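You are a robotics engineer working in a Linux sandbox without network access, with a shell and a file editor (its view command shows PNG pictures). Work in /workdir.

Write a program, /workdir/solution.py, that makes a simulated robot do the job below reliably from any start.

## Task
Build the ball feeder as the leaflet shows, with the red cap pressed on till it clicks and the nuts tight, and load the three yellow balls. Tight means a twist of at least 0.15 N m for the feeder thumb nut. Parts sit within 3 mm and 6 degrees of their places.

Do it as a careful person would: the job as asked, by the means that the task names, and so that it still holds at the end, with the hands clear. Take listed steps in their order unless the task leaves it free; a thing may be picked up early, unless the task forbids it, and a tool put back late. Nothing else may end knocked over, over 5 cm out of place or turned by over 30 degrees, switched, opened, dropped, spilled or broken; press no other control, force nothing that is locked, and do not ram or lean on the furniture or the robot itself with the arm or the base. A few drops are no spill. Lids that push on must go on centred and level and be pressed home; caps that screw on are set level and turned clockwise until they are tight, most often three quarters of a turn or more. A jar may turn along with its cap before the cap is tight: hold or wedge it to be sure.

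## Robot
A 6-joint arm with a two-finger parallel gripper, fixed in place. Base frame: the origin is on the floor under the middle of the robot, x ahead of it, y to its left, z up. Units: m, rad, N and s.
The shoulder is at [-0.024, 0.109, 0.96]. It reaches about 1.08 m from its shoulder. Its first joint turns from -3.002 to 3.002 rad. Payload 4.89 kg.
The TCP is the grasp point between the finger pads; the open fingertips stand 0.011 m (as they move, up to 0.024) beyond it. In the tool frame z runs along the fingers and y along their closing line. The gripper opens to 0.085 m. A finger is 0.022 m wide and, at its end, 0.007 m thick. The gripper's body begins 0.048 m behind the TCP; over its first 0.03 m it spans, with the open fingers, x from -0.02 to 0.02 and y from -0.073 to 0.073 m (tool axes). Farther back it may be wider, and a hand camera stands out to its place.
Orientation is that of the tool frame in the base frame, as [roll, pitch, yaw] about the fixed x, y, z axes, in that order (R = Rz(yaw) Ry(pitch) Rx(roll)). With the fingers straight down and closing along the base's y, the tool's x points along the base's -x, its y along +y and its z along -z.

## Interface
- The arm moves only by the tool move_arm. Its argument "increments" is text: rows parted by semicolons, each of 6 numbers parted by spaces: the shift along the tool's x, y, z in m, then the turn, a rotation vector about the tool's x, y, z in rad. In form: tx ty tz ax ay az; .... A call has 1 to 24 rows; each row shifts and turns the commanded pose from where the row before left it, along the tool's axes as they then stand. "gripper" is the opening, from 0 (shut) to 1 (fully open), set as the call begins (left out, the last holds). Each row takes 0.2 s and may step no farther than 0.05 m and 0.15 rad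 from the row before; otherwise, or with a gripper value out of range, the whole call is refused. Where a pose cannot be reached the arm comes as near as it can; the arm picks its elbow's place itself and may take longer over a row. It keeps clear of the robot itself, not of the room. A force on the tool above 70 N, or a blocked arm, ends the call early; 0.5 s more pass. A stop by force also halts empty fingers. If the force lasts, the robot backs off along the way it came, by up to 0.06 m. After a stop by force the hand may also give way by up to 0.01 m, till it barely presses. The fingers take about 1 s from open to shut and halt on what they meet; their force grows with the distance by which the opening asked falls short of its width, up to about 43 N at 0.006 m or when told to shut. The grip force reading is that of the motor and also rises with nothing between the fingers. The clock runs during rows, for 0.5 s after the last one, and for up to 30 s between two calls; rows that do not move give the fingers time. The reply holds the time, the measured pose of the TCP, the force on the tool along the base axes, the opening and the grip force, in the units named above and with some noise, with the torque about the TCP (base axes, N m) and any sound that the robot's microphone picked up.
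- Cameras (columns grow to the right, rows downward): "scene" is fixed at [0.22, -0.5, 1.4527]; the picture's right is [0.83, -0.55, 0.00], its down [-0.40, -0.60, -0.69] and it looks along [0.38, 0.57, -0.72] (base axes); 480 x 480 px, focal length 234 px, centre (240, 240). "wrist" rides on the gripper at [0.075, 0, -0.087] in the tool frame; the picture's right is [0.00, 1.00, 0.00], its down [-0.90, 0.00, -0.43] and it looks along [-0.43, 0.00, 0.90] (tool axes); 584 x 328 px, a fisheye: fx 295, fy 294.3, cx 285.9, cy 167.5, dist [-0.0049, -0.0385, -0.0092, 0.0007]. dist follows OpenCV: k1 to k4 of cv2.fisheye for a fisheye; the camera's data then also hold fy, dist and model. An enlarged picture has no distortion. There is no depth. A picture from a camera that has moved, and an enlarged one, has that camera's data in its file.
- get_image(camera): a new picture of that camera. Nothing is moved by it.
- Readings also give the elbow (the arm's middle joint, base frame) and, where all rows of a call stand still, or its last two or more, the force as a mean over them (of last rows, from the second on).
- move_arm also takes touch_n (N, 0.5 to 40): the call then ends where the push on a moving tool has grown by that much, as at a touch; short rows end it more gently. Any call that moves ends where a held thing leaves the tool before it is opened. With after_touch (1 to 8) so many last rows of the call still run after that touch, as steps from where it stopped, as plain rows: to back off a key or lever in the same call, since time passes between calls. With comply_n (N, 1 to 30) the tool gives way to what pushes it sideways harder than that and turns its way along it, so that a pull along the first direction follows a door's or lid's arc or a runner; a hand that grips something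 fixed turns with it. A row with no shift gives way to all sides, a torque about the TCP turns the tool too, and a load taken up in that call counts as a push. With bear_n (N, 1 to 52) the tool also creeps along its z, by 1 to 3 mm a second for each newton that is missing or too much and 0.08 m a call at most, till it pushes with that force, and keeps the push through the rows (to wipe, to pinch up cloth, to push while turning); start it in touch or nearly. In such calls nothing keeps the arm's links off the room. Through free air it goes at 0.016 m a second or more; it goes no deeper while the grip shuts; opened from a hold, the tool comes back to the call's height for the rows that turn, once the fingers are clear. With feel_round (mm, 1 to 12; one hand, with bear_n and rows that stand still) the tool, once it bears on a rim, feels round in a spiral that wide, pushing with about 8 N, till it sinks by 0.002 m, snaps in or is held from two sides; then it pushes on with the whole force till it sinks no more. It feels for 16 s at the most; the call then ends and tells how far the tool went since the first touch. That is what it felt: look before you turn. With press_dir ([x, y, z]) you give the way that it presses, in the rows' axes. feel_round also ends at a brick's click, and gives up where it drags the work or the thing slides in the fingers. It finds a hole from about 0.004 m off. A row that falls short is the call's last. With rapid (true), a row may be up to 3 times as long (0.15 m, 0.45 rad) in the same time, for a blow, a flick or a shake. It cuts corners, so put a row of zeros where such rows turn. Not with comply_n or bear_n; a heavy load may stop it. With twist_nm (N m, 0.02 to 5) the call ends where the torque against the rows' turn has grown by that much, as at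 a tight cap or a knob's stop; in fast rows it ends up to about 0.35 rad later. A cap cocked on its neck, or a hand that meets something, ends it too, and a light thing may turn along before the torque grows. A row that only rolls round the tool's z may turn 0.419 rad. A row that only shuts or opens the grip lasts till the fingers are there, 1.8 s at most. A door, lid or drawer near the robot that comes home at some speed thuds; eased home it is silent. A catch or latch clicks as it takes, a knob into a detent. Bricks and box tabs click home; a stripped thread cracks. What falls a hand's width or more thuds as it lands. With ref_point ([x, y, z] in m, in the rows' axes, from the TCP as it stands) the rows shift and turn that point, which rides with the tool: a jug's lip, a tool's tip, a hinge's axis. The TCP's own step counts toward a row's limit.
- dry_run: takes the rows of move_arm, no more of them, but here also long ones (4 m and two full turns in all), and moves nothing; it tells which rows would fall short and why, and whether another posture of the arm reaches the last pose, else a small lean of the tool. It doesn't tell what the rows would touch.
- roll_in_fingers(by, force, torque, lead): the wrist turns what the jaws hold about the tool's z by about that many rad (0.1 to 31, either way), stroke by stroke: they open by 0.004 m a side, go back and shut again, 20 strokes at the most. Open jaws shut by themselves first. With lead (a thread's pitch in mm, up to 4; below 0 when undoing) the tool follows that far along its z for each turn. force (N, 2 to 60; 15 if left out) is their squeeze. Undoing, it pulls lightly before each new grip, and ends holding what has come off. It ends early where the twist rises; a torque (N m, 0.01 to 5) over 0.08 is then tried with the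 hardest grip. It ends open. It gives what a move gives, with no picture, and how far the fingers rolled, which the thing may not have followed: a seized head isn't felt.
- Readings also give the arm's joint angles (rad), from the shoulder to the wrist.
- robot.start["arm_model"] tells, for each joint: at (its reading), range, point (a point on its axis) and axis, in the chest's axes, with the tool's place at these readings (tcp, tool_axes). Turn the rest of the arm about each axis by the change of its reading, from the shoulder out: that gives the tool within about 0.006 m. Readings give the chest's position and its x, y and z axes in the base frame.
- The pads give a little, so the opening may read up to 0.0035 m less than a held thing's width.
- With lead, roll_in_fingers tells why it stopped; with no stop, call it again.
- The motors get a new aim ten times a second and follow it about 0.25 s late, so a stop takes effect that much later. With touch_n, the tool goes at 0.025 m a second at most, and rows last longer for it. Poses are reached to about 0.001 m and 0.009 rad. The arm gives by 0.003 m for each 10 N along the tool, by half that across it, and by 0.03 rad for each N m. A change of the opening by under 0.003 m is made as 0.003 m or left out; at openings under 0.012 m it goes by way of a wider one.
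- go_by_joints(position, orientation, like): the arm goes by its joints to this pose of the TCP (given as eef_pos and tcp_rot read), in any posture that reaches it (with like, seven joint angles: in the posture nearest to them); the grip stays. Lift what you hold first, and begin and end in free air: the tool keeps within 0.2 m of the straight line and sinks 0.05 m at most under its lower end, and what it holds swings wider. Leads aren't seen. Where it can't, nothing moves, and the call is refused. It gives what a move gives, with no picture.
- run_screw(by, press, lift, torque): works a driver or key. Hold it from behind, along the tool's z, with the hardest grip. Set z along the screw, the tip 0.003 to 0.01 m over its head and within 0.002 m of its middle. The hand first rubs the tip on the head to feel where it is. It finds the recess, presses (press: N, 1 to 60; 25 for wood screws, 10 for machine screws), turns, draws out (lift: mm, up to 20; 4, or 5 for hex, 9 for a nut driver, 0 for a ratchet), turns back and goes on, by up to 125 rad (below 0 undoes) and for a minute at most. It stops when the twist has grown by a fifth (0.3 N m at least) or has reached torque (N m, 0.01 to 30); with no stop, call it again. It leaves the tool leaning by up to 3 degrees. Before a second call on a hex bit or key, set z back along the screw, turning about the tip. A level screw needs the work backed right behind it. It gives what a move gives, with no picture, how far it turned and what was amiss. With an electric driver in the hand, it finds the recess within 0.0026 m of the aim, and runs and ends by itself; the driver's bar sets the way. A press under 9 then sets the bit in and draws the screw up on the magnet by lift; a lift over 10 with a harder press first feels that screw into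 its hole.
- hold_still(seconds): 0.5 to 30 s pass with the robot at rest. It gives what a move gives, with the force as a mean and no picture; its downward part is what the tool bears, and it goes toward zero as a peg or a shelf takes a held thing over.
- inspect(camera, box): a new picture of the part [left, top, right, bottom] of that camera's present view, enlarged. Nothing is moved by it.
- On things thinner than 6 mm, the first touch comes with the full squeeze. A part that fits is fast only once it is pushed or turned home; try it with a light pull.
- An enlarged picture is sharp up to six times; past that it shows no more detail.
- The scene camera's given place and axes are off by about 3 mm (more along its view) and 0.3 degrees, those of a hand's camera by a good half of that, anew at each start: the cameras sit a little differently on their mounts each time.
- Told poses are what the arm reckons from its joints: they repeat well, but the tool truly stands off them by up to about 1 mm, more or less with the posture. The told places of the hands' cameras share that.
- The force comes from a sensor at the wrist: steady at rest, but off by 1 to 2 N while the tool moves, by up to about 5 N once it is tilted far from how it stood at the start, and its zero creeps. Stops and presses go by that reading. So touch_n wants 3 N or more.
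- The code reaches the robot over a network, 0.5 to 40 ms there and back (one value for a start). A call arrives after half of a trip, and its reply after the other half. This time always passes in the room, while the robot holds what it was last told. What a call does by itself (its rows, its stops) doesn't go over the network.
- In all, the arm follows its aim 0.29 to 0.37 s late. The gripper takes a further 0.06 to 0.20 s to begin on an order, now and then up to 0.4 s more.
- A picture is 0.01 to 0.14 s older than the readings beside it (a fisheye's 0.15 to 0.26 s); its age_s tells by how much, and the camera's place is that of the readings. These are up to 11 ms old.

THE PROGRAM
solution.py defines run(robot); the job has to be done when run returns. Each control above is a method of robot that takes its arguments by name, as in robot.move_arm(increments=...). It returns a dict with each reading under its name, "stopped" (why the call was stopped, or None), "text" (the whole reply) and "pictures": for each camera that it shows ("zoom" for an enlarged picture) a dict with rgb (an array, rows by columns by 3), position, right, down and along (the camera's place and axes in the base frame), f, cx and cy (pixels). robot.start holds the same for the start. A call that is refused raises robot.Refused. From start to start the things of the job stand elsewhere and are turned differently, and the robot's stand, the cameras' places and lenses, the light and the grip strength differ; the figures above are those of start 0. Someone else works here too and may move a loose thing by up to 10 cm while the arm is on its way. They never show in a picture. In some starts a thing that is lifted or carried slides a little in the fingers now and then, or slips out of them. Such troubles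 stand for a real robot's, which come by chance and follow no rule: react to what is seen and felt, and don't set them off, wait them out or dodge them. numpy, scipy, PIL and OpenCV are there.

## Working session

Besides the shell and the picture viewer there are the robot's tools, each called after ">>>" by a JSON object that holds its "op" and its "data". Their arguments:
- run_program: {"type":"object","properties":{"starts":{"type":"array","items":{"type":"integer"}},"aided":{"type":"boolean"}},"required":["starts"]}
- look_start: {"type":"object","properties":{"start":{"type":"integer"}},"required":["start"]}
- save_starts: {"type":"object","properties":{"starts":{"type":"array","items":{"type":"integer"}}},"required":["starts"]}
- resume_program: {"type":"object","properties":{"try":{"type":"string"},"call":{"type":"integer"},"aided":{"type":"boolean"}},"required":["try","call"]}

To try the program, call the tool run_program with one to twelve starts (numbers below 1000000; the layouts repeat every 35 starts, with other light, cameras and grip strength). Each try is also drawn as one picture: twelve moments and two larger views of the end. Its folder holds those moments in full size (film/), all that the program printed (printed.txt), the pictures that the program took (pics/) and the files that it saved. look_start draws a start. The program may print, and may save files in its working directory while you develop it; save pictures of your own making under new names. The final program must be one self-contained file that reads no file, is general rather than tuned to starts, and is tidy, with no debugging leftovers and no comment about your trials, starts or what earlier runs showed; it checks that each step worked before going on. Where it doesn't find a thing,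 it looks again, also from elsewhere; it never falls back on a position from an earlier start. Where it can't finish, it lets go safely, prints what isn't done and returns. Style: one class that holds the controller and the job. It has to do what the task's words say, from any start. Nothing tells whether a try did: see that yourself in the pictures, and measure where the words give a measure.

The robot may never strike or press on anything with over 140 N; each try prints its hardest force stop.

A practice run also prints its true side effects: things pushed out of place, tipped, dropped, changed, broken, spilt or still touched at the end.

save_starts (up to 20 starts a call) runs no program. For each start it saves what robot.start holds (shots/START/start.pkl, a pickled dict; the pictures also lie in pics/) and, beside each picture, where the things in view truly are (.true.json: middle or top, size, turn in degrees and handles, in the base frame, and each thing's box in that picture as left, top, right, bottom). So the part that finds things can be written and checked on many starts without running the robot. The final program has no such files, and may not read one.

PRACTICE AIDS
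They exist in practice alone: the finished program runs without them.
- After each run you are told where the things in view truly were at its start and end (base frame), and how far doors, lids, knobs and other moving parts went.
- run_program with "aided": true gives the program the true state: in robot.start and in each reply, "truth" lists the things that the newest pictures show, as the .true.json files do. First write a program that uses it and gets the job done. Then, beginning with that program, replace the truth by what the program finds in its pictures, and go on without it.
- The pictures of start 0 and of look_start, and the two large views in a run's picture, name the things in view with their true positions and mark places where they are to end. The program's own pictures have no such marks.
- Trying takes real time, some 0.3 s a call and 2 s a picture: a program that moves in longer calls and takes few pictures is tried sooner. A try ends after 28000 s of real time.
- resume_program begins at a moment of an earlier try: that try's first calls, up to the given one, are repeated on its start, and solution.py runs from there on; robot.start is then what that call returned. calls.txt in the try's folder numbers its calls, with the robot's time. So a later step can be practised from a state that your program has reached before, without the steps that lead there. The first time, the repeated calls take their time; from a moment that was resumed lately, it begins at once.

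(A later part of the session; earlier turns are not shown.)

```bash
cd /workdir && cat src/a_head.py src/b_arm.py
```

```text
"""Builds the ball feeder as its leaflet shows and loads it with the three yellow balls.

Every part has a solid model. Parts are spotted by colour and outline in the hand camera's
pictures and located by fitting the model's edges. Poses are 4 x 4 matrices in the base frame.
"""
import collections
import contextlib
import itertools
import math
from types import SimpleNamespace as Record

import cv2
import numpy as np
from scipy import ndimage
from scipy.spatial.transform import Rotation

MM = 0.001
UP = np.array([0.0, 0.0, 1.0])
DOWN = np.diag([-1.0, 1.0, -1.0, 1.0])      # the tool's orientation with the fingers straight down
BENCH_HEIGHT = 0.74     # nominal; measured on the feeder's base
BOARD = 0.008           # thickness of the boards that hold the parts


def shift(x=0.0, y=0.0, z=0.0):
    pose = np.eye(4)
    pose[:3, 3] = x, y, z
    return pose


def turn(x=0.0, y=0.0, z=0.0):
    """The pose that turns by this rotation vector."""
    pose = np.eye(4)
    pose[:3, :3] = cv2.Rodrigues(np.array([x, y, z], float))[0]
    return pose


def turn_of(pose):
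    return Rotation.from_matrix(pose[:3, :3]).as_rotvec()


def placed(pose, point):
    """The same orientation at another point."""
    pose = pose.copy()
    pose[:3, 3] = point
    return pose


def apply(pose, points):
    return points @ pose[:3, :3].T + pose[:3, 3]


def unit(vectors):
    return vectors / np.maximum(np.linalg.norm(vectors, axis=-1, keepdims=True), 1e-12)


def ramp(values, low, high):
    return np.clip((values - low) / (high - low), 0, 1)


def tilt_of(pose):
    return math.acos(min(1.0, max(-1.0, pose[2, 2])))


inverse = np.linalg.inv
norm = np.linalg.norm


def prism(outline, *levels, role='solid', sideways=False):
    """A convex piece in mm: the hull of circles (x, y, r), widened at each level (z, by).

    Its role is 'solid', 'hole', 'paint' or, if it is brass, 'inlay'.
    A sideways piece has its outline in y, z and runs along x.
    """
    return Record(outline=np.array(outline, float) * MM, levels=np.array(levels, float) * MM,
                  role=role, axes=[2, 0, 1] if sideways else [0, 1, 2])


def lathe(*levels, at=(0, 0), role='solid'):
    return prism([(*at, 0)], *levels, role=role)


def bore(radius, low, high, at=(0, 0)):
    return lathe((low, radius), (high, radius), at=at, role='hole')


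def box(x, y):
    return [(x, y, 0), (-x, y, 0), (-x, -y, 0), (x, -y, 0)]


RODS = [(37.0, 64.09), (-74.0, 0.0), (37.0, -64.09)]
DECK = [prism([(0, 0, 68)] + [(*rod, 10) for rod in RODS], (0, 0), (5, 0))]
DECK_HOLES = [bore(3.4, 0, 5, rod) for rod in RODS]
MOTOR_BODY = [(s * a, t * b, 0) for s in (1, -1) for t in (1, -1) for a, b in ((17.5, 13.9), (13.9, 17.5))]
CHUTE_WALL = [(31, 0, 0), (31, 32, 0), (-13, 25.5, 0), (-31, 15, 0), (-31, 0, 0)]
CHUTE_FLOOR = [(31, 0, 0), (31, 16, 0), (-31, 3, 0), (-31, 0, 0)]
LABEL = [(x, y, 0) for x in (-87.9, -31.95) for y in (-70.5, -61.4)]

# name: colour, number of turns about z that look alike (0: round), whether both ends are alike, pieces
SHAPES = {
    'base': ('grey', 1, False, [
        prism(box(94.05, 87.43), (0, 0.7), (12, 0)), prism(LABEL, (12, 0), role='paint'),
        prism(box(21.2, 21.2), (12, 0), (17, 0)), prism(box(18.2, 18.2), (12, 0), (17, 0), role='hole'),
        *[lathe((12, 3), (20.5, 3), (22, 1.9), at=(x, -36)) for x in (-32, 32)],
        *[lathe((12, 2.95), (136.5, 2.95), (138, 2), at=rod) for rod in RODS]]),
    'chute': ('blue', 1, False, [
        prism(CHUTE_FLOOR, (-21.7, 0), (21.7, 0), sideways=True),
        *[prism(CHUTE_WALL, (x, 0), (x + 3.05, 0), sideways=True) for x in (-24.75, 21.7)],
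        *[lathe((0, 7.5), (6, 7.5), at=(x, 17)) for x in (-32, 32)],
        *[bore(3.4, 0, 6, (x, 17)) for x in (-32, 32)]]),
    'motor': ('neutral', 4, False, [
        prism(MOTOR_BODY, (0, 0), (8, 0), (32, 0), (40, 0)), lathe((40, 16), (56, 16), (57, 15)),
        prism(box(2.8, 2.8), (57, 1.2), (98, 1.2), (100, 0)), lathe((100, 2.6), (106.5, 2.4))]),
    'long spacer': ('black', 0, True, [lathe((0, 7.5), (62, 7.5)), bore(3.4, 0, 62)]),
    'lower deck': ('grey', 1, False, [
        *DECK, *DECK_HOLES, bore(22.5, 0, 5, (0, -40)), lathe((5, 12), (19, 12)), bore(6.3, 0, 19)]),
    'pocket disc': ('orange', 4, False, [
        lathe((0, 65), (8, 65)), *[bore(22, 0, 8, at) for at in ((40, 0), (0, 40), (-40, 0), (0, -40))],
        lathe((8, 12), (18, 12)), prism(box(4.15, 4.15), (0, 0), (18, 0), role='hole')]),
    'cap': ('red', 0, False, [lathe((0, 8.5), (8, 8.5), (11.5, 8.5), (13, 7)), bore(2.8, 0, 7)]),
    'short spacer': ('blue', 0, True, [lathe((0, 7.5), (42, 7.5)), bore(3.4, 0, 42)]),
    'top deck': ('grey', 1, False, [
        *DECK, *DECK_HOLES, bore(10.4, 0, 5), lathe((5, 28), (17, 28), at=(40, 0)),
        lathe((5, 24.7), (17, 26), at=(40, 0), role='hole'), bore(21.4, 0, 5, (40, 0))]),
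    'nut': ('black and brass', 0, False, [
        lathe((0, 8), (4, 8)), lathe((4, 11.5), (15.3, 11.5), (16, 10.9)), bore(3.4, 0, 16),
        lathe((16, 4.9), role='inlay'), lathe((0, 4.9), role='inlay')]),
    'tube': ('clear', 0, True, [lathe((0, 24.2), (80, 24.2)), bore(21.2, 0, 80)]),
    'collar': ('orange', 0, False, [
        lathe((0, 27.5), (10, 27.5), (26, 29.5)), bore(24.6, 0, 8),
        lathe((8, 21.4), (10, 21.4), (26, 27.9), role='hole')]),
    'ball': ('yellow', 0, True, [
        lathe(*[(20 - 20 * math.cos(a), 20 * math.sin(a)) for a in np.linspace(0, math.pi, 13)])]),
    'ball ring': ('black and brass', 0, True, [lathe((0, 11), (3, 11)), bore(7.5, 0, 3)]),
}

VIVID = ('blue', 'red', 'orange', 'yellow')
JAW_PLAY = 0.010        # by how much the open fingers clear a part
BALL_SQUEEZE = 0.0025   # the balls are hollow and crack in a full grip
NUT_RUN = 0.006         # how far above its seat a nut meets the thread
NUT_TORQUE = 0.25
LEANS = [0] + [s * a for a in (8, 16, 24, 35, 45, 55, 90, 125, 135, 145) for s in (1, -1)] + [180]
ANY = range(0, 360, 15)
ACROSS = np.arange(-6.75, 7, 0.5)[:, None] * MM * UP    # a line across the face of a small part
# name: where the fingertips go (mm, part frame), the heights between which the pads can bear, the width there,
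# and the headings of the jaws (degrees; 0 closes along y)
GRIPS = {
    'chute': ((0, 20, 14), (0, 30), 49.5, (90, 270)),
    'motor': ((0, 0, 62), (57, 98), 8, (0, 90, 180, 270)),
    'long spacer': ((0, 0, 51), (0, 62), 15, ANY),
    'lower deck': ((0, 0, 7), (5, 19), 24, ANY),
    'pocket disc': ((0, 0, 9.8), (10, 18), 24, ANY),
    'cap': ((0, 0, 2), (2, 11.5), 17, ANY),
    'short spacer': ((0, 0, 25), (0, 42), 15, ANY),
    'top deck': ((40, 0, 7), (7, 17), 56, (60, 75, 90, 105, 120, 240, 255, 270, 285, 300)),
    'nut': ((0, 0, 4), (4, 15.3), 23.5, ANY),
    'tube': ((0, 0, 52), (0, 80), 48.4, ANY),
    'collar': ((0, 0, 10), (18, 26), 59, ANY),
    'ball': ((0, 0, 15), (17, 22), 40, ANY),
}


def step(name, x, y, z, lead_in, on='base', drop=0, steepest=1.0):
    """A part's seat (mm, in the frame of the base), how far above it the part first engages, the part
    that centres it, how far above the seat the fingers have to let go, and how far the hand may lean."""
    return Record(name=name, seat=shift(x * MM, y * MM, z * MM), lead_in=lead_in * MM, on=on, drop=drop * MM,
                  steepest=steepest)


STEPS = [
    step('chute', 0, -53, 12, 10),
    step('motor', 0, 0, 12, 5),
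    *[step('long spacer', *rod, 12, 126, drop=7) for rod in RODS],
    step('lower deck', 0, 0, 74, 64),
    step('pocket disc', 0, 0, 93, 26, on='motor'),
    step('cap', 0, 0, 111.5, 7, on='motor'),
    *[step('short spacer', *rod, 79, 59) for rod in RODS],
    step('top deck', 0, 0, 121, 17),
    *[step('nut', *rod, 126, 12, steepest=0.02) for rod in RODS],
    step('tube', 40, 0, 126, 12),
    step('collar', 40, 0, 196.3, 10, on='tube'),
    *[step('ball', 40, 0, z, 225 - z, on='tube', drop=212 - z) for z in (79, 119, 159)],
]



class FeederJob:
    """The arm's controller, the hand camera's vision and the steps of the leaflet."""

    def __init__(self, robot):
        self.robot = robot
        self.parts = {name: self.model(name, *shape) for name, shape in SHAPES.items()}
        self.held = None                    # the part in the fingers, with its pose in the tool frame
        self.sounds = ''                    # all that the microphone has picked up
        self.note(robot.start)
        self.order = self.tool              # the commanded pose, which the rows start from
        self.lens = robot.start['pictures']['wrist']
        self.eye = inverse(self.tool) @ self.camera_pose(self.lens)
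        self.mount = np.eye(4)              # the camera's true place, relative to its told one
        axis, shoulder = np.array(robot.start['arm_model']['point'][:2]) + robot.start['chest position']
        self.shoulder = np.r_[axis[:2], shoulder[2]]
        self.bench = BENCH_HEIGHT
        self.wood = None
        self.built = []                     # the base and all that is seated on it
        self.loose = []                     # parts seen lying about
        self.clutter = np.zeros((0, 3))     # whatever else stands on the bench: x, y, height
        self.boards = []                    # strips along the boards' edges: a corner and two sides
        self.bumps = np.zeros((0, 3))       # points where the fingers met something unseen
        self.visited = []                   # the places that parts were taken from
        self.strays = set()                 # the names of parts that may lie on the feeder itself
        self.base_lost = False
        self.delivered = False              # whether the present step's part may be on its seat
        self.doubts = []                    # places where a part was spotted but not confirmed

    # ------------------------------------------------------------------ moving the arm

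    def note(self, reply):
        """Takes over the readings of a reply; tells whether its call ran to the end."""
        self.reply = reply
        self.tool = shift(*reply['eef_pos'])
        self.tool[:3, :3] = Rotation.from_euler('xyz', reply['tcp_rot']).as_matrix()
        self.opening = reply['opening']
        self.sounds += str(reply.get('heard', ''))
        return not reply.get('stopped')

    def send(self, rows, **options):
        """Runs the rows; raises if the held part is lost, else tells whether they all ran."""
        for first in range(0, len(rows), 24):
            text = '; '.join(' '.join(f'{value:.6f}' for value in row) for row in rows[first:first + 24])
            finished = self.note(self.robot.move_arm(increments=text, **options))
            gone = 'left the tool' in (self.reply['stopped'] or '')
            if self.held and (not finished or self.opening < self.held.width - 0.0065):
                self.note(self.robot.hold_still(seconds=1.0))
            if self.held and (self.opening < 0.003 or gone and self.held.part.name == 'ball'):
                self.lose()
            if not finished:
                return False
        return True

    def lose(self):
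        """Notes that the held part has fallen, and about where to look for it."""
        lost, self.held = self.held_thing(), None
        self.strays.add(lost.part.name)
        self.loose.append(Record(part=lost.part, score=2.4, view=None,
                                 pose=placed(lost.pose, np.r_[lost.pose[:2, 3], self.bench])))
        raise RuntimeError(f'the {lost.part.name} slipped out of the fingers')

    def wrist(self, pose):
        """For this pose of the tool: the first and last joint's angles and the wrist's three knuckles."""
        centre = pose[:3, 3] - 0.242 * pose[:3, 2]
        x, y, _ = centre - self.shoulder
        first = math.atan2(y, x) - math.asin(min(1.0, 0.1333 / math.hypot(x, y)))
        side = np.array([-math.sin(first), math.cos(first), 0.0])
        axis = unit(np.cross(pose[:3, 2], side))
        last = math.atan2(-axis @ pose[:3, 1], axis @ pose[:3, 0]) - math.pi
        return first, math.remainder(last, math.tau), [centre, centre - 0.1 * axis, centre - 0.1 * axis - 0.1333 * side]

    def reachable(self, pose):
        _, last, knuckles = self.wrist(pose)
        return abs(last) < 2.85 and 0.2 < norm(knuckles[2] - self.shoulder) < 0.803 and pose[2, 2] < -0.5

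    def coordinates(self, pose):
        """A pose as position, lean from the vertical and heading, the heading within the wrist's range."""
        across = np.cross(-UP, pose[:3, 2])
        lean = unit(across) * math.acos(min(1.0, -pose[2, 2]))
        first = self.wrist(pose)[0]
        heading = first + math.remainder(turn_of(turn(*-lean) @ pose @ DOWN)[2] - first, math.tau)
        return np.r_[pose[:3, 3], lean[:2], heading]

    @staticmethod
    def pose_at(coordinates):
        return shift(*coordinates[:3]) @ turn(*coordinates[3:5]) @ turn(z=coordinates[5]) @ DOWN

    def between(self, start, end, stride):
        """Evenly spaced poses after the start, up to the end."""
        start, end = self.coordinates(start), self.coordinates(end)
        change = end - start
        count = max(1, math.ceil(norm(change[:3]) / stride), math.ceil((norm(change[3:5]) + abs(change[5])) / 0.14))
        return [self.pose_at(c) for c in np.linspace(start, end, count + 1)[1:]]

    def move(self, *poses, stride=0.04, settle=0, **options):
        """Goes straight from pose to pose; tells whether it got there."""
        path = [self.order]
        for pose in poses:
            path += self.between(path[-1], pose, stride)
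        changes = [inverse(before) @ after for before, after in zip(path, path[1:])]
        finished = False
        try:
            finished = self.send([np.r_[c[:3, 3], turn_of(c)] for c in changes] + [np.zeros(6)] * settle, **options)
        finally:
            self.order = path[-1] if finished else self.nearest_on(path)
        return finished

    def nearest_on(self, path):
        """Where along the path the tool has come to stand."""
        marks = np.array([self.coordinates(pose) for pose in path])
        marks = np.vstack([np.linspace(a, b, 200) for a, b in zip(marks, marks[1:])])
        nearest = marks[norm((marks - self.coordinates(self.tool)) * [1, 1, 1, 0.1, 0.1, 0.1], axis=1).argmin()]
        pose = self.pose_at(nearest)
        return pose if norm((pose - self.tool)[:3, 3]) < 0.003 else self.tool

    def align(self, goal, point, tolerance=0.45 * MM):
        """Trims the command until this point of the tool stands over where it does at the goal.

        The arm follows in steps of about a millimetre, so the best of a few tries is kept.
        """
        tries = []
        for _ in range(4):
            miss = apply(goal, point) - apply(self.tool, point)
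            twist = turn_of(goal @ inverse(self.tool))
            twist *= norm(twist) > 0.0085
            miss *= [1, 1, abs(miss[2]) > MM]
            tries.append((norm(miss) + 0.1 * norm(twist), self.order))
            if tries[-1][0] < tolerance or len(tries) == 4:
                break
            self.move(placed(turn(*0.7 * twist) @ self.order, self.order[:3, 3] + miss * (0.9 if norm(miss) > MM else 0.5)))
        error, order = min(tries, key=lambda one: one[0])
        if error < tries[-1][0] - 0.1 * MM:
            self.move(order)
        self.order = goal

    def set_jaws(self, width):
        self.send([np.zeros(6)] * 2, gripper=min(1.0, width / 0.085))

    @staticmethod
    def raised(pose, by):
        return shift(z=by) @ pose

    def travel(self, goal, jaws=None, wary=0.0):
        """Goes to the goal over everything in between, and by feel for the wary last stretch down.

        A part is carried no higher than need be.
        """
        width, points = max(self.opening, jaws or 0), self.obstacles()
        floor = self.headroom() if norm((goal - self.tool)[:2, 3]) > 0.06 else self.bench + 0.03
        path, heights = [self.order] + self.between(self.order, goal, 0.03), []
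        for pose in path:
            if self.held:
                pose = self.raised(pose, min(self.order[2, 3], goal[2, 3]) - pose[2, 3])
            pose = self.raised(pose, max(0.0, floor - self.lowest(pose, width)))
            while self.gap(pose, width, points, self.held) < (0.022 if self.held else 0.01) and pose[2, 3] < self.bench + 0.4:
                pose = self.raised(pose, 0.015)
            heights.append(pose[2, 3])
        heights = ndimage.maximum_filter1d(heights, 3)
        heights[[0, -1]] = np.maximum(heights[[0, -1]], [self.order[2, 3], goal[2, 3]])
        heights = np.minimum(np.maximum.accumulate(heights), np.maximum.accumulate(heights[::-1])[::-1])
        path = [self.raised(pose, height - pose[2, 3]) for pose, height in zip(path, heights)]
        options = {} if jaws is None else {'gripper': min(1.0, jaws / 0.085)}
        wary = min(wary, heights[-1] - goal[2, 3])
        arrived = heights[0] < self.order[2, 3] + MM or self.move(path[0], stride=0.025)
        arrived = arrived and self.move(*path[1:], self.raised(goal, wary), settle=0 if wary else 2, **options)
        if arrived and wary and not self.move(goal, stride=0.005, settle=2, touch_n=5):
            self.note_bump()
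            arrived = False
        if not arrived:
            raise RuntimeError('the arm was stopped on its way')

    def headroom(self):
        """The height for an empty hand to travel at, or one that takes a load over any part whose place isn't known."""
        unknown = (collections.Counter(step.name for step in STEPS[len(self.built):])
                   - collections.Counter(t.part.name for t in self.loose if t.score > 2.75))
        return self.bench + (0.03 + max([0.03] + [self.parts[name].height for name in unknown]) if self.held else 0.16)

    def rise(self):
        """Goes straight up to the height for travelling."""
        self.move(self.raised(self.order, max(0.0, self.headroom() - self.lowest(self.order, self.opening))),
                  stride=0.015, settle=2)

    def note_bump(self):
        """Notes that one of the fingertips has met something unseen."""
        y, z = self.opening / 2 + 0.004, self.fingertip(self.opening)
        self.bumps = np.vstack([self.bumps, apply(self.tool, np.array([(0, y, z), (0, -y, z)]))])

    # ------------------------------------------------------------------ room for the hand

    @staticmethod
    def fingertip(width):
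        """How far the fingertips stand beyond the TCP at this opening."""
        return math.sqrt(0.0575 ** 2 - (width / 2 - 0.0055) ** 2) - 0.033

    def hand(self, width, play=0.0):
        """The half of the hand with y above zero, as boxes of low and high corner in the tool frame.

        With play, the fingers take up all the room from this width to that much more.
        """
        y, out, z = width / 2 / MM, (width + play) / 2 / MM, self.fingertip(width) / MM
        return MM * np.array([
            [(-11, y, z - 18), (11, out + 8, z)], [(-11, y, z - 37), (11, out + 14, z - 18)],
            [(-15, y, -48), (15, out + 26, z - 37)], [(-20, 0, -98), (20, max(64, out + 31), -48)],
            [(-38, 0, -200), (38, 38, -98)], [(-53, 0, -130), (0, 30, -81)],
            [(68, 0, -115), (102, 14, -74)], [(0, 0, -135), (102, 20, -98)]])

    def lowest(self, pose, width):
        """The height of the lowest point of the hand and of what it holds."""
        boxes = self.hand(width)
        rise = pose[2, :3] * [1, -np.sign(pose[2, 1]), 1]
        height = pose[2, 3] + np.minimum(boxes[:, 0] * rise, boxes[:, 1] * rise).sum(1).min()
        if self.held:
            height = min(height, apply(pose @ self.held.pose, self.held.part.cloud)[:, 2].min())
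        return height

    def gap(self, pose, width, points, load=None, play=0.0):
        """The least distance of the points from the hand, the wrist and a load in the fingers."""
        knuckles = self.wrist(pose)[2]
        gap = min(knuckle[2] for knuckle in knuckles) - 0.06 - self.bench - BOARD
        local = apply(inverse(pose), points)
        for knuckle in knuckles:
            high = points[points[:, 2] > knuckle[2] - 0.09]
            gap = min(gap, norm(high - knuckle, axis=1).min(initial=1) - 0.06)
        local = local[(abs(local[:, :2]) < 0.15).all(1)]
        near = local[local[:, 2] < 0.05]
        near[:, 1] = abs(near[:, 1])
        for low, high in self.hand(width, play):
            gap = min(gap, norm(np.maximum(0, np.maximum(low - near, near - high)), axis=1).min(initial=1))
        if load:
            inner = apply(inverse(load.pose), local)
            gap = min(gap, np.maximum(norm(inner[:, :2], axis=1) - load.part.radius,
                                      abs(inner[:, 2] - load.part.height / 2) - load.part.height / 2).min(initial=1))
        return gap

    def obstacles(self, without=None):
        """Points on all that is known to stand on the bench."""
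        points = [apply(t.pose, t.part.cloud) for t in self.built + self.loose if t is not without]
        for level in (0.004, 0.013, 0.022, *np.arange(0.04, 0.25, 0.02)):
            feet = self.clutter[self.clutter[:, 2] >= level]
            points.append(np.c_[feet[:, :2], np.full(len(feet), self.bench + level)])
        return np.vstack(points + [self.bumps])
```

```bash
cd /workdir && cat src/c_vision.py
```

```text
    # ------------------------------------------------------------------ models of the parts

    @staticmethod
    def model(name, colour, folds, reversible, pieces):
        """Works out a part's voxels, surface points, edges and rounded sides."""
        angles = np.arange(128) * math.tau / 128
        normals = np.c_[np.cos(angles), np.sin(angles)]
        edges, sides, corners = [], [], []

        def line(path, spacing):
            steps = np.diff(path, axis=0)
            lengths = np.r_[0, np.cumsum(norm(steps, axis=1))]
            count = int(np.clip(lengths[-1] / spacing, 3, 90))
            at = (np.arange(count) + 0.5) / count * lengths[-1]
            points = np.stack([np.interp(at, lengths, column) for column in path.T], 1)
            return np.c_[points, unit(steps[np.searchsorted(lengths, at) - 1])]

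        for piece in pieces:
            reach = normals @ piece.outline[:, :2].T + piece.outline[:, 2]
            piece.reach = reach.max(1)
            outer = piece.outline[reach.argmax(1)]
            piece.rims = [np.c_[outer[:, :2] + normals * (outer[:, 2:] + by), np.full(128, z)][:, piece.axes]
                          for z, by in piece.levels]
            corners += piece.rims
        corners = np.vstack(corners)
        low, high = corners.min(0), corners.max(0)
        size = (high - low).max()
        spacing = math.sqrt(size / 0.03) * 1.5 * MM
        for piece in pieces if name != 'ball' else []:
            edges += [line(np.vstack([rim, rim[:1]]), spacing) for rim in piece.rims]
            for first, second in zip(piece.rims, piece.rims[1:]):
                if len(piece.outline) > 1 and not piece.outline[:, 2].any():
                    hull = (normals @ piece.outline[:, :2].T).argmax(0)
                    edges += [line(np.array([first[k], second[k]]), spacing) for k in hull
                              if norm(first[k] - second[k]) > 6 * MM]
                elif piece.role == 'solid' and norm(first[0] - second[0]) > 3 * MM:
                    sides.append((first, second, np.cross(np.roll(first, 1, 0) - np.roll(first, -1, 0), second - first)))

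        pitch = max(0.5 * MM, size / 160)
        origin = low - 2.5 * pitch
        ticks = [origin[k] + pitch * np.arange(int((high[k] - low[k]) / pitch) + 7) for k in range(3)]
        voxels = np.zeros([len(t) for t in ticks], bool)
        for piece in sorted(pieces, key=lambda piece: piece.role == 'hole'):
            if piece.role in ('solid', 'hole'):
                order = np.argsort(piece.axes)
                u, v, w = (ticks[k] for k in order)
                outside = (u[:, None, None] * normals[:, 0] + v[:, None] * normals[:, 1] - piece.reach).max(2)
                inside = outside[..., None] < np.interp(w, *piece.levels.T, left=-1, right=-1)
                voxels.transpose(order)[inside] = piece.role == 'solid'
        core = ndimage.binary_erosion(voxels)
        skin = origin + pitch * np.argwhere(voxels & ~core)

        def thinned(cell):
            return skin[np.unique((skin // cell).astype(int) @ [1, 1000, 1000000], return_index=True)[1]]

        return Record(name=name, colour=colour, folds=folds, reversible=reversible, height=high[2],
                      centre=np.array([0, 0, min(high[2], 0.08) / 2 if name != 'base' else 0.012]),
                      radius=norm(corners[:, :2], axis=1).max(), size=size, spacing=spacing,
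                      proof=1.45 if colour == 'clear' else 1.65,
                      edges=np.vstack(edges) if edges else np.zeros((0, 6)), sides=sides,
                      inlays=[piece.rims[0] for piece in pieces if piece.role == 'inlay'],
                      core=core, origin=origin, pitch=pitch, skin=thinned(2 * MM), cloud=thinned(5 * MM))

    @staticmethod
    def contours(part, eye):
        """Points and directions of a part's edges and of its outline as seen from the eye, in its own frame."""
        found = [part.edges]
        if part.name == 'ball':
            sight = eye - part.centre
            shrink = (part.radius / norm(sight)) ** 2
            across = unit(np.cross(sight, [1.0, 0.3, 0.0]))
            angles = np.arange(64)[:, None] * math.tau / 64
            spokes = np.cos(angles) * across + np.sin(angles) * np.cross(unit(sight), across)
            found.append(np.c_[part.centre + shrink * sight + part.radius * math.sqrt(1 - shrink) * spokes,
                               np.cross(unit(sight), spokes)])
        for first, second, normals in part.sides:
            facing = ((eye - first) * normals).sum(1) > 0
            for k in np.flatnonzero(facing != np.roll(facing, 1)):
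                span = second[k] - first[k]
                count = max(2, int(norm(span) / part.spacing))
                points = first[k] + (np.arange(count)[:, None] + 0.5) / count * span
                found.append(np.c_[points, np.tile(unit(span), (count, 1))])
        return np.vstack(found)

    @staticmethod
    def hides(part, pose, points, eye):
        """Which of the points the part at this pose hides from the eye."""
        back = inverse(pose)
        points = apply(back, points)
        rays = unit(apply(back, eye) - points)
        ends = (part.origin + np.array([[0], [1]]) * part.pitch * (np.array(part.core.shape) - 1))[:, None]
        crossings = (ends - points) / np.where(abs(rays) < 1e-9, 1e-9, rays)
        enter = np.maximum(crossings.min(0).max(1), 1.5 * part.pitch)
        leave = crossings.max(0).min(1)
        hit = np.flatnonzero(leave > enter)
        steps = enter[hit, None] + (leave - enter)[hit, None] * np.linspace(0, 1, 70)[:-1] ** 1.5
        cells = np.rint((points[hit, None] + steps[..., None] * rays[hit, None] - part.origin) / part.pitch).astype(int)
        hidden = np.zeros(len(points), bool)
        hidden[hit] = part.core[cells[..., 0], cells[..., 1], cells[..., 2]].any(1)
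        return hidden

    # ------------------------------------------------------------------ pictures

    @staticmethod
    def camera_pose(picture):
        left, _, right = np.linalg.svd(np.stack([picture['right'], picture['down'], picture['along']], 1))
        pose = shift(*picture['position'])
        pose[:3, :3] = left @ right
        return pose

    def view_of(self, picture, shrink=1.0):
        """A pinhole picture with its camera, the hand's state and how well each pixel fits each colour."""
        rgb = cv2.resize(picture['rgb'].astype(np.float32), None, fx=shrink, fy=shrink, interpolation=cv2.INTER_AREA)
        logs = np.log(cv2.GaussianBlur(rgb, (0, 0), 1.3) + 6)
        tones = np.dstack([logs[..., 0] - logs[..., 1], logs[..., 1] - logs[..., 2], logs.mean(2)])
        if self.wood is None:
            self.wood = self.wood_tone(tones[::4, ::4].reshape(-1, 3))
        red, yellow, light = np.moveaxis(tones - self.wood, 2, 0).astype(np.float32)
        blue = ramp(yellow, -0.38, -0.55)
        neutral = ramp(red + yellow, -0.12, -0.26) * (1 - blue)
        dark = ramp(light, -0.55, -0.8)
        dull = ramp(red + yellow, -0.06, -0.18) * (1 - blue)
        warm = ramp(red, 0.15, 0.28)
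        around = cv2.resize(ndimage.median_filter((red + yellow)[6::12, 6::12], 17), red.shape[::-1])
        pale = ramp(np.clip(around, -0.02, 0.08) - red - yellow, 0.04, 0.1) * (1 - blue)
        colours = {'blue': blue, 'neutral': neutral, 'grey': neutral * (1 - dark), 'black': dull * dark,
                   'clear': pale * ramp(light, -1.1, -0.8), 'paper': neutral * ramp(light, -0.25, -0.05),
                   'yellow': ramp(yellow, 0.25, 0.45) * (1 - warm), 'orange': warm * ramp(yellow, 0.0, 0.12),
                   'red': ramp(red, 0.3, 0.5) * ramp(yellow, 0.12, 0.0)}
        brass = ramp(yellow, 0.1, 0.25) * (1 - warm) * ramp(cv2.blur(colours['black'], (25, 25)), 0.2, 0.3)
        colours['black and brass'] = cv2.morphologyEx(np.maximum(colours['black'], brass), cv2.MORPH_CLOSE, np.ones((5, 5)))
        image = cv2.GaussianBlur(16 * np.sqrt(rgb + 4), (0, 0), 0.8)
        slope = np.sqrt(sum((cv2.Sobel(image, -1, k, 1 - k) ** 2).sum(2) for k in (0, 1))) / 8
        return Record(told=self.camera_pose(picture), f=picture['f'] * shrink,
                      middle=np.array([picture['cx'], picture['cy']]) * shrink - 0.5,
                      image=image, busy=ramp(slope, 2.5, 10), colours=colours, light=light,
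                      foreign=ramp(np.hypot(red, yellow), 0.14, 0.22),
                      tool=self.tool.copy(), opening=self.opening, held=self.held_thing())

    @staticmethod
    def wood_tone(tones):
        """The tone of the bench: the commonest warm hue, as it looks where it is well lit."""
        warm = tones[tones[:, :2].sum(1) >= np.percentile(tones[:, :2].sum(1), 50)]
        hue = np.median(warm[:, :2], 0)
        for _ in range(4):
            wood = tones[norm(tones[:, :2] - hue, axis=1) < 0.1]
            hue = np.median(wood[:, :2], 0)
        return np.r_[hue, np.percentile(wood[:, 2], 85)]

    def camera(self, view):
        return view.told @ self.mount

    def project(self, view, points):
        local = apply(inverse(self.camera(view)), points)
        return local[..., :2] / np.maximum(local[..., 2:], 1e-3) * view.f + view.middle

    def on_plane(self, view, pixels, height):
        camera = self.camera(view)
        pixels = (np.asarray(pixels, float) - view.middle) / view.f
        rays = np.concatenate([pixels, np.ones_like(pixels[..., :1])], -1) @ camera[:3, :3].T
        return camera[:3, 3] + rays * (height - camera[2, 3]) / np.minimum(rays[..., 2:], -0.1)

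    def in_frame(self, view, points, margin=3):
        pixels = self.project(view, points)
        return ((pixels > margin) & (pixels < np.array(view.light.shape[::-1]) - margin)).all(-1)

    def visible(self, view, points, things):
        """Which points show in the picture and aren't behind these things, the held part or the fingers."""
        eye = self.camera(view)[:3, 3]
        seen = self.in_frame(view, points)
        for thing in things + [view.held] * (view.held is not None):
            if thing.part.colour != 'clear' or len(things) == 1 and thing is things[0]:
                seen[seen] = ~self.hides(thing.part, thing.pose, points[seen], eye)
        local, eye = (apply(inverse(view.tool), p) for p in (points, eye))
        for x in (-0.012, 0.0, 0.012):
            share = (x - local[:, :1]) / (eye[0] - local[:, :1])
            _, y, z = (local + share * (eye - local)).T
            seen &= ~((share[:, 0] > 0) & (abs(y) > view.opening / 2 - MM) & (abs(y) < view.opening / 2 + 0.03)
                      & (z < self.fingertip(view.opening) + MM))
        return seen

    @staticmethod
    def sample(image, pixels):
        pixels = pixels.astype(np.float32)
        return cv2.remap(image, pixels[..., 0], pixels[..., 1], cv2.INTER_LINEAR, borderMode=cv2.BORDER_REPLICATE)

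    # ------------------------------------------------------------------ fitting edges

    def match_edges(self, view, things, reach, behind=()):
        """The things' visible edge points, each with the picture's nearest strong edge across it."""
        eye = self.camera(view)[:3, 3]
        points, tangents = [], []
        for thing in things:
            contour = self.contours(thing.part, apply(inverse(thing.pose), eye))
            points.append(apply(thing.pose, contour[:, :3]))
            tangents.append(contour[:, 3:] @ thing.pose[:3, :3].T)
        points, tangents = np.vstack(points), np.vstack(tangents)
        seen = self.visible(view, points, list(things) + list(behind))
        if seen.sum() < 8:
            return None
        points, tangents = points[seen], tangents[seen]
        pixels = self.project(view, points)
        along = unit(self.project(view, points + 1e-4 * tangents) - pixels)
        across = along[:, ::-1] * [-1, 1]
        offsets = np.arange(-reach - 1.5, reach + 1.6, 0.5)
        probes = pixels[:, None] + offsets[:, None] * across[:, None]
        profile = sum(self.sample(view.image, probes + k * along[:, None]) for k in (-2, 0, 2)) / 3
        slope = norm(profile[:, 2:] - profile[:, :-2], axis=2)
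        backing = np.ones_like(slope)
        if len(things) == 1 and things[0].part.colour in VIVID:
            paint = view.colours[things[0].part.colour]
            backing = np.maximum(*(self.sample(paint, probes[:, 1:-1] + k * across[:, None]) for k in (-3, 3)))
            backing = 0.15 + 0.85 * ramp(backing, 0.0, 0.5)
        backing = backing[:, 1:-1]
        before, here, after = slope[:, :-2], slope[:, 1:-1], slope[:, 2:]
        offsets = offsets[2:-2]
        merit = backing * np.sqrt(here) * (here >= before) * (here >= after) * np.exp(-0.5 * (offsets / reach) ** 2)
        best = np.arange(len(points)), merit.argmax(1)
        bend = np.minimum(before[best] - 2 * here[best] + after[best], -1e-6)
        offset = offsets[best[1]] + 0.25 * np.clip((before[best] - after[best]) / bend, -2, 2)
        weight = backing[best] * ramp(here[best], 1.0, 4.0) * (merit[best] > 0)
        return Record(view=view, points=points, across=across, offset=offset, weight=weight,
                      found=pixels + offset[:, None] * across)

    def fit(self, things, views, slack, reaches=(12, 7, 4, 2.5, 2), axes=None, calibrate=False, behind=()):
        """Moves the things, as one body, onto their edges in the views; tells what share of the edges fit.

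        The slack is how far they may be off, along and about the given axes. With calibrate, the camera's
        place on its mount is fitted as well.
        """
        anchor = placed(np.eye(4) if axes is None else axes, apply(things[0].pose, things[0].part.centre))
        stiffness = np.r_[slack, [0.004] * 3, [0.005] * 3] ** -2.0
        total = np.zeros(12)
        free = slice(0, 12 if calibrate else 6)
        for reach in reaches:
            matches = [m for m in (self.match_edges(view, things, reach, behind) for view in views) if m]
            if not matches:
                return 0.0
            weights = np.concatenate([m.weight for m in matches])
            for _ in range(3):
                rows, errors = [], []
                for m in matches:
                    camera = self.camera(m.view)
                    local = apply(inverse(camera), m.points)
                    errors.append(((m.found - self.project(m.view, m.points)) * m.across).sum(1))
                    pull = np.c_[m.across, -(m.across * local[:, :2]).sum(1) / local[:, 2]] * m.view.f / local[:, 2:]
                    push = pull @ camera[:3, :3].T @ anchor[:3, :3]
                    rows.append(np.c_[push, np.cross(apply(inverse(anchor), m.points), push),
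                                      -pull, -np.cross(local, pull)])
                rows, errors = np.vstack(rows)[:, free], np.concatenate(errors)
                trust = weights / (1 + (errors / (reach / 3)) ** 2) / max(1.5, reach / 2) ** 2
                step = np.zeros(12)
                step[free] = np.linalg.solve(rows.T @ (rows * trust[:, None]) + np.diag(stiffness[free]),
                                             rows.T @ (trust * errors) - (stiffness * total)[free])
                total += step
                motion = anchor @ shift(*step[:3]) @ turn(*step[3:6]) @ inverse(anchor)
                anchor = placed(anchor, apply(motion, anchor[:3, 3]))
                self.mount = self.mount @ shift(*step[6:9]) @ turn(*step[9:])
                for thing in things:
                    thing.pose = motion @ thing.pose
                for m in matches:
                    m.points = apply(motion, m.points)
        return float(np.mean(weights * (abs(errors) < 1.3)))

    def likeness(self, view, thing, behind=()):
        """How well the view bears out the thing at its pose, from 0 to 3.

        It sums the share of the model's edges that the picture shows, the share of the picture's edges
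        within the outline that the model accounts for, and the share of the thing that has its colour.
        """
        match = self.match_edges(view, [thing], 2, behind)
        if not match:
            return 0.0
        inside, drawn = np.zeros((2, *view.busy.shape), np.uint8)
        cv2.fillConvexPoly(inside, cv2.convexHull(np.rint(match.found).astype(np.int32)), 1)
        half = 0.6 * thing.part.spacing * view.f / norm(self.middle(thing) - view.told[:3, 3])
        along = half * match.across[:, ::-1] * [-1, 1]
        cv2.polylines(drawn, np.rint(np.stack([match.found - along, match.found + along], 1)).astype(np.int32), False, 1, 4)
        return float(np.mean(match.weight * (abs(match.offset) < 1.3)) + self.painted(view, thing, behind)
                     + (view.busy * inside * drawn).sum() / ((view.busy * inside).sum() + 1))

    def painted(self, view, thing, behind=()):
        """How much of what shows of the thing has its colour, from 0 to 1."""
        body = apply(thing.pose, thing.part.cloud)
        body = body[self.visible(view, body, list(behind))]
        share = self.sample(view.colours[thing.part.colour], self.project(view, body)[None]).mean() if len(body) else 0
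        return min(1.0, share / 0.85)

    # ------------------------------------------------------------------ spotting parts

    def stances(self, part):
        """The ways in which a part may rest, as orientations with the height of its centre."""
        step = 0.35 if part.size < 0.11 else 0.14
        headings = np.arange(0, math.tau / part.folds - 0.01, step) if part.folds else [0.0]
        found = [(turn(z=a), part.centre[2]) for a in headings]
        if 'ball' not in part.name and part.size < 0.11:
            span = math.pi if part.reversible else math.tau
            found += [(turn(z=a) @ turn(y=math.pi / 2), part.radius) for a in np.arange(0, span - 0.01, math.pi / 12)]
        if not part.reversible and part.name not in ('base', 'motor'):
            found += [(turn(z=a) @ turn(y=math.pi), part.height - part.centre[2]) for a in headings]
        return found

    def silhouette(self, view, thing, scale):
        """The thing's shape in the picture at this scale, as a patch and the pixel of its corner."""
        pixels = np.rint((self.project(view, apply(thing.pose, thing.part.skin)) + 0.5) * scale - 0.5).astype(int)
        pixels = np.clip(pixels, -400, 900)
        corner = pixels.min(0) - 4
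        patch = np.zeros(pixels.max(0)[::-1] - corner[::-1] + 5, np.uint8)
        patch[pixels[:, 1] - corner[1], pixels[:, 0] - corner[0]] = 1
        return cv2.morphologyEx(patch, cv2.MORPH_CLOSE, np.ones((3, 3), np.uint8)), corner

    def stencil(self, view, thing, scale, inlays=()):
        """A kernel that rewards colour in the thing's silhouette and none round it or on these inlays, and its corner."""
        patch, corner = self.silhouette(view, thing, scale)
        eye = apply(inverse(thing.pose), self.camera(view)[:3, 3])
        for rim in inlays:
            if (eye[2] - rim[0, 2]) * (rim[0, 2] - thing.part.centre[2]) > 0:
                pixels = (self.project(view, apply(thing.pose, rim[::8])) + 0.5) * scale - 0.5 - corner
                cv2.fillConvexPoly(patch, np.int32(16 * pixels), 0, shift=4)
        fringe = cv2.dilate(patch, np.ones((7, 7), np.uint8)) - cv2.dilate(patch, np.ones((3, 3), np.uint8))
        return (patch / patch.sum() - 0.8 * fringe / fringe.sum()).astype(np.float32), corner

    @staticmethod
    def coarse(layer, scale):
        return cv2.resize(layer, None, fx=scale, fy=scale, interpolation=cv2.INTER_AREA)

    def coarse_scale(self, view):
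        """The scale at which a pixel of this view covers about 1.5 mm of the bench."""
        return min(1.0, (self.camera(view)[2, 3] - self.bench) / view.f / (1.5 * MM))

    def cover(self, view, things, scale, shape):
        """The mask of all that these things cover in the picture."""
        mask = np.zeros(shape, np.uint8)
        for thing in things:
            if self.in_frame(view, apply(thing.pose, thing.part.cloud)).any():
                patch, corner = self.silhouette(view, thing, scale)
                mask |= cv2.warpAffine(patch, np.float32([[1, 0, corner[0]], [0, 1, corner[1]]]), shape[::-1])
        return mask

    @staticmethod
    def around(mask):
        return cv2.dilate(mask, np.ones((15, 15))) > cv2.dilate(mask, np.ones((5, 5)))

    def blends_in(self, view, thing):
        """How much of the thing's surroundings, the feeder apart, has the thing's own colour."""
        scale = self.coarse_scale(view)
        paint = self.coarse(view.colours[thing.part.colour], scale)
        mask, feeder = (self.cover(view, things, scale, paint.shape) for things in ([thing], self.built))
        return (paint * (feeder == 0))[self.around(mask)].mean() if mask.any() else 1.0

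    def level(self, view, pixel):
        """The height of what a part that shows at this pixel would rest on: a floor of the feeder, or a board."""
        for thing in self.built[::-1]:
            top = thing.pose[2, 3] + 0.006
            if thing.part.size > 0.11 and norm((self.on_plane(view, pixel, top) - thing.pose[:3, 3])[:2]) < 0.075:
                return top
        return self.bench + BOARD

    def guesses(self, view, part, paint, scale):
        """Poses at which the part's silhouette matches a patch of its colour."""
        _, _, blobs, middles = cv2.connectedComponentsWithStats(
            cv2.morphologyEx((paint > 0.5).astype(np.uint8), cv2.MORPH_CLOSE, np.ones((3, 3), np.uint8)))
        pad = int(part.size / (1.5 * MM))
        padded = cv2.copyMakeBorder(paint, pad, pad, pad, pad, cv2.BORDER_CONSTANT, value=0.3)
        found = []
        for (left, top, width, depth, area), middle in zip(blobs[1:], middles[1:]):
            if area < 0.5 * (part.radius / (1.5 * MM)) ** 2:
                continue
            height = self.bench if part.name == 'base' else self.level(view, middle / scale)
            window = padded[top:top + depth + 2 * pad, left:left + width + 2 * pad]
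            for attitude, lift in self.stances(part):
                spot = self.on_plane(view, middle / scale, height + lift)
                thing = Record(part=part, pose=placed(attitude, spot) @ shift(*-part.centre))
                kernel, corner = self.stencil(view, thing, scale)
                if kernel.shape[0] >= window.shape[0] or kernel.shape[1] >= window.shape[1]:
                    continue
                merit = cv2.matchTemplate(window, kernel, cv2.TM_CCORR)
                peaks = (merit > 0.35) & (merit == cv2.dilate(merit, np.ones((9, 9), np.uint8)))
                for row, column in np.argwhere(peaks):
                    moved = np.array([column + left, row + top]) - pad - corner
                    point = self.on_plane(view, (middle + moved) / scale, height + lift)
                    found.append(Record(part=part, pose=placed(attitude, point) @ shift(*-part.centre),
                                        merit=merit[row, column]))
        chosen = []
        for thing in sorted(found, key=lambda thing: -thing.merit):
            near = [other for other in chosen if norm(self.middle(other) - self.middle(thing)) < 0.3 * part.size]
            alike = [other for other in near if abs(tilt_of(other.pose) - tilt_of(thing.pose)) < 0.1]
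            if len(alike) < 1 + (not part.reversible) + 2 * (part.folds == 1) and all(other.merit < thing.merit + 0.2 for other in near):
                chosen.append(thing)
        return chosen

    @staticmethod
    def middle(thing):
        return apply(thing.pose, thing.part.centre)

    def spot(self, view, names):
        """The loose parts of these names that the view shows, each with its rivals in other stances."""
        scale = self.coarse_scale(view)
        foreign = self.coarse(view.foreign, scale)
        feeder = np.full(foreign.shape, '', 'U20')
        for thing in self.built:
            feeder[self.cover(view, [thing], scale, foreign.shape) > 0] = thing.part.colour
        foreign *= feeder == ''
        options = []
        for part in (self.parts[name] for name in names):
            paint = self.coarse(view.colours[part.colour], scale)
            if part.colour not in VIVID:
                paint *= np.isin(feeder, ['', 'grey', 'orange'] if part.name in self.strays else [''])
            paint *= feeder != part.colour
            known = [Record(part=part, pose=t.pose, merit=0.5) for t in self.loose if t.part is part and t.score > 2.9]
            for thing in self.guesses(view, part, paint, scale) + known:
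                share = self.fit([thing], [view], [0.005, 0.005, 0.005, 0.08, 0.08, 0.15], (9, 6, 4, 2.5, 2))
                thing.shown = self.visible(view, apply(thing.pose, part.cloud), []).mean()
                if share > 0.35 and thing.shown > 0.45:
                    thing.mask = self.cover(view, [thing], scale, foreign.shape)
                    thing.score = (thing.merit + self.likeness(view, thing) + 0.05 * (tilt_of(thing.pose) < 0.4)
                                   - 1.5 * max(0.0, foreign[self.around(thing.mask)].mean() - 0.35))
                    options.append(thing)
        options.sort(key=lambda thing: -thing.score)
        found, taken = [], np.zeros(foreign.shape, bool)
        for thing in (option for option in options if option.score > 2.4):
            if taken[thing.mask > 0].mean() < 0.35:
                taken |= thing.mask > 0
                thing.view = view
                thing.rivals = [t.pose for t in options if t.part is thing.part and t.score > thing.score - 0.7
                                and norm(self.middle(t) - self.middle(thing)) < 0.4 * thing.part.size]
                found.append(thing)
        return found
```

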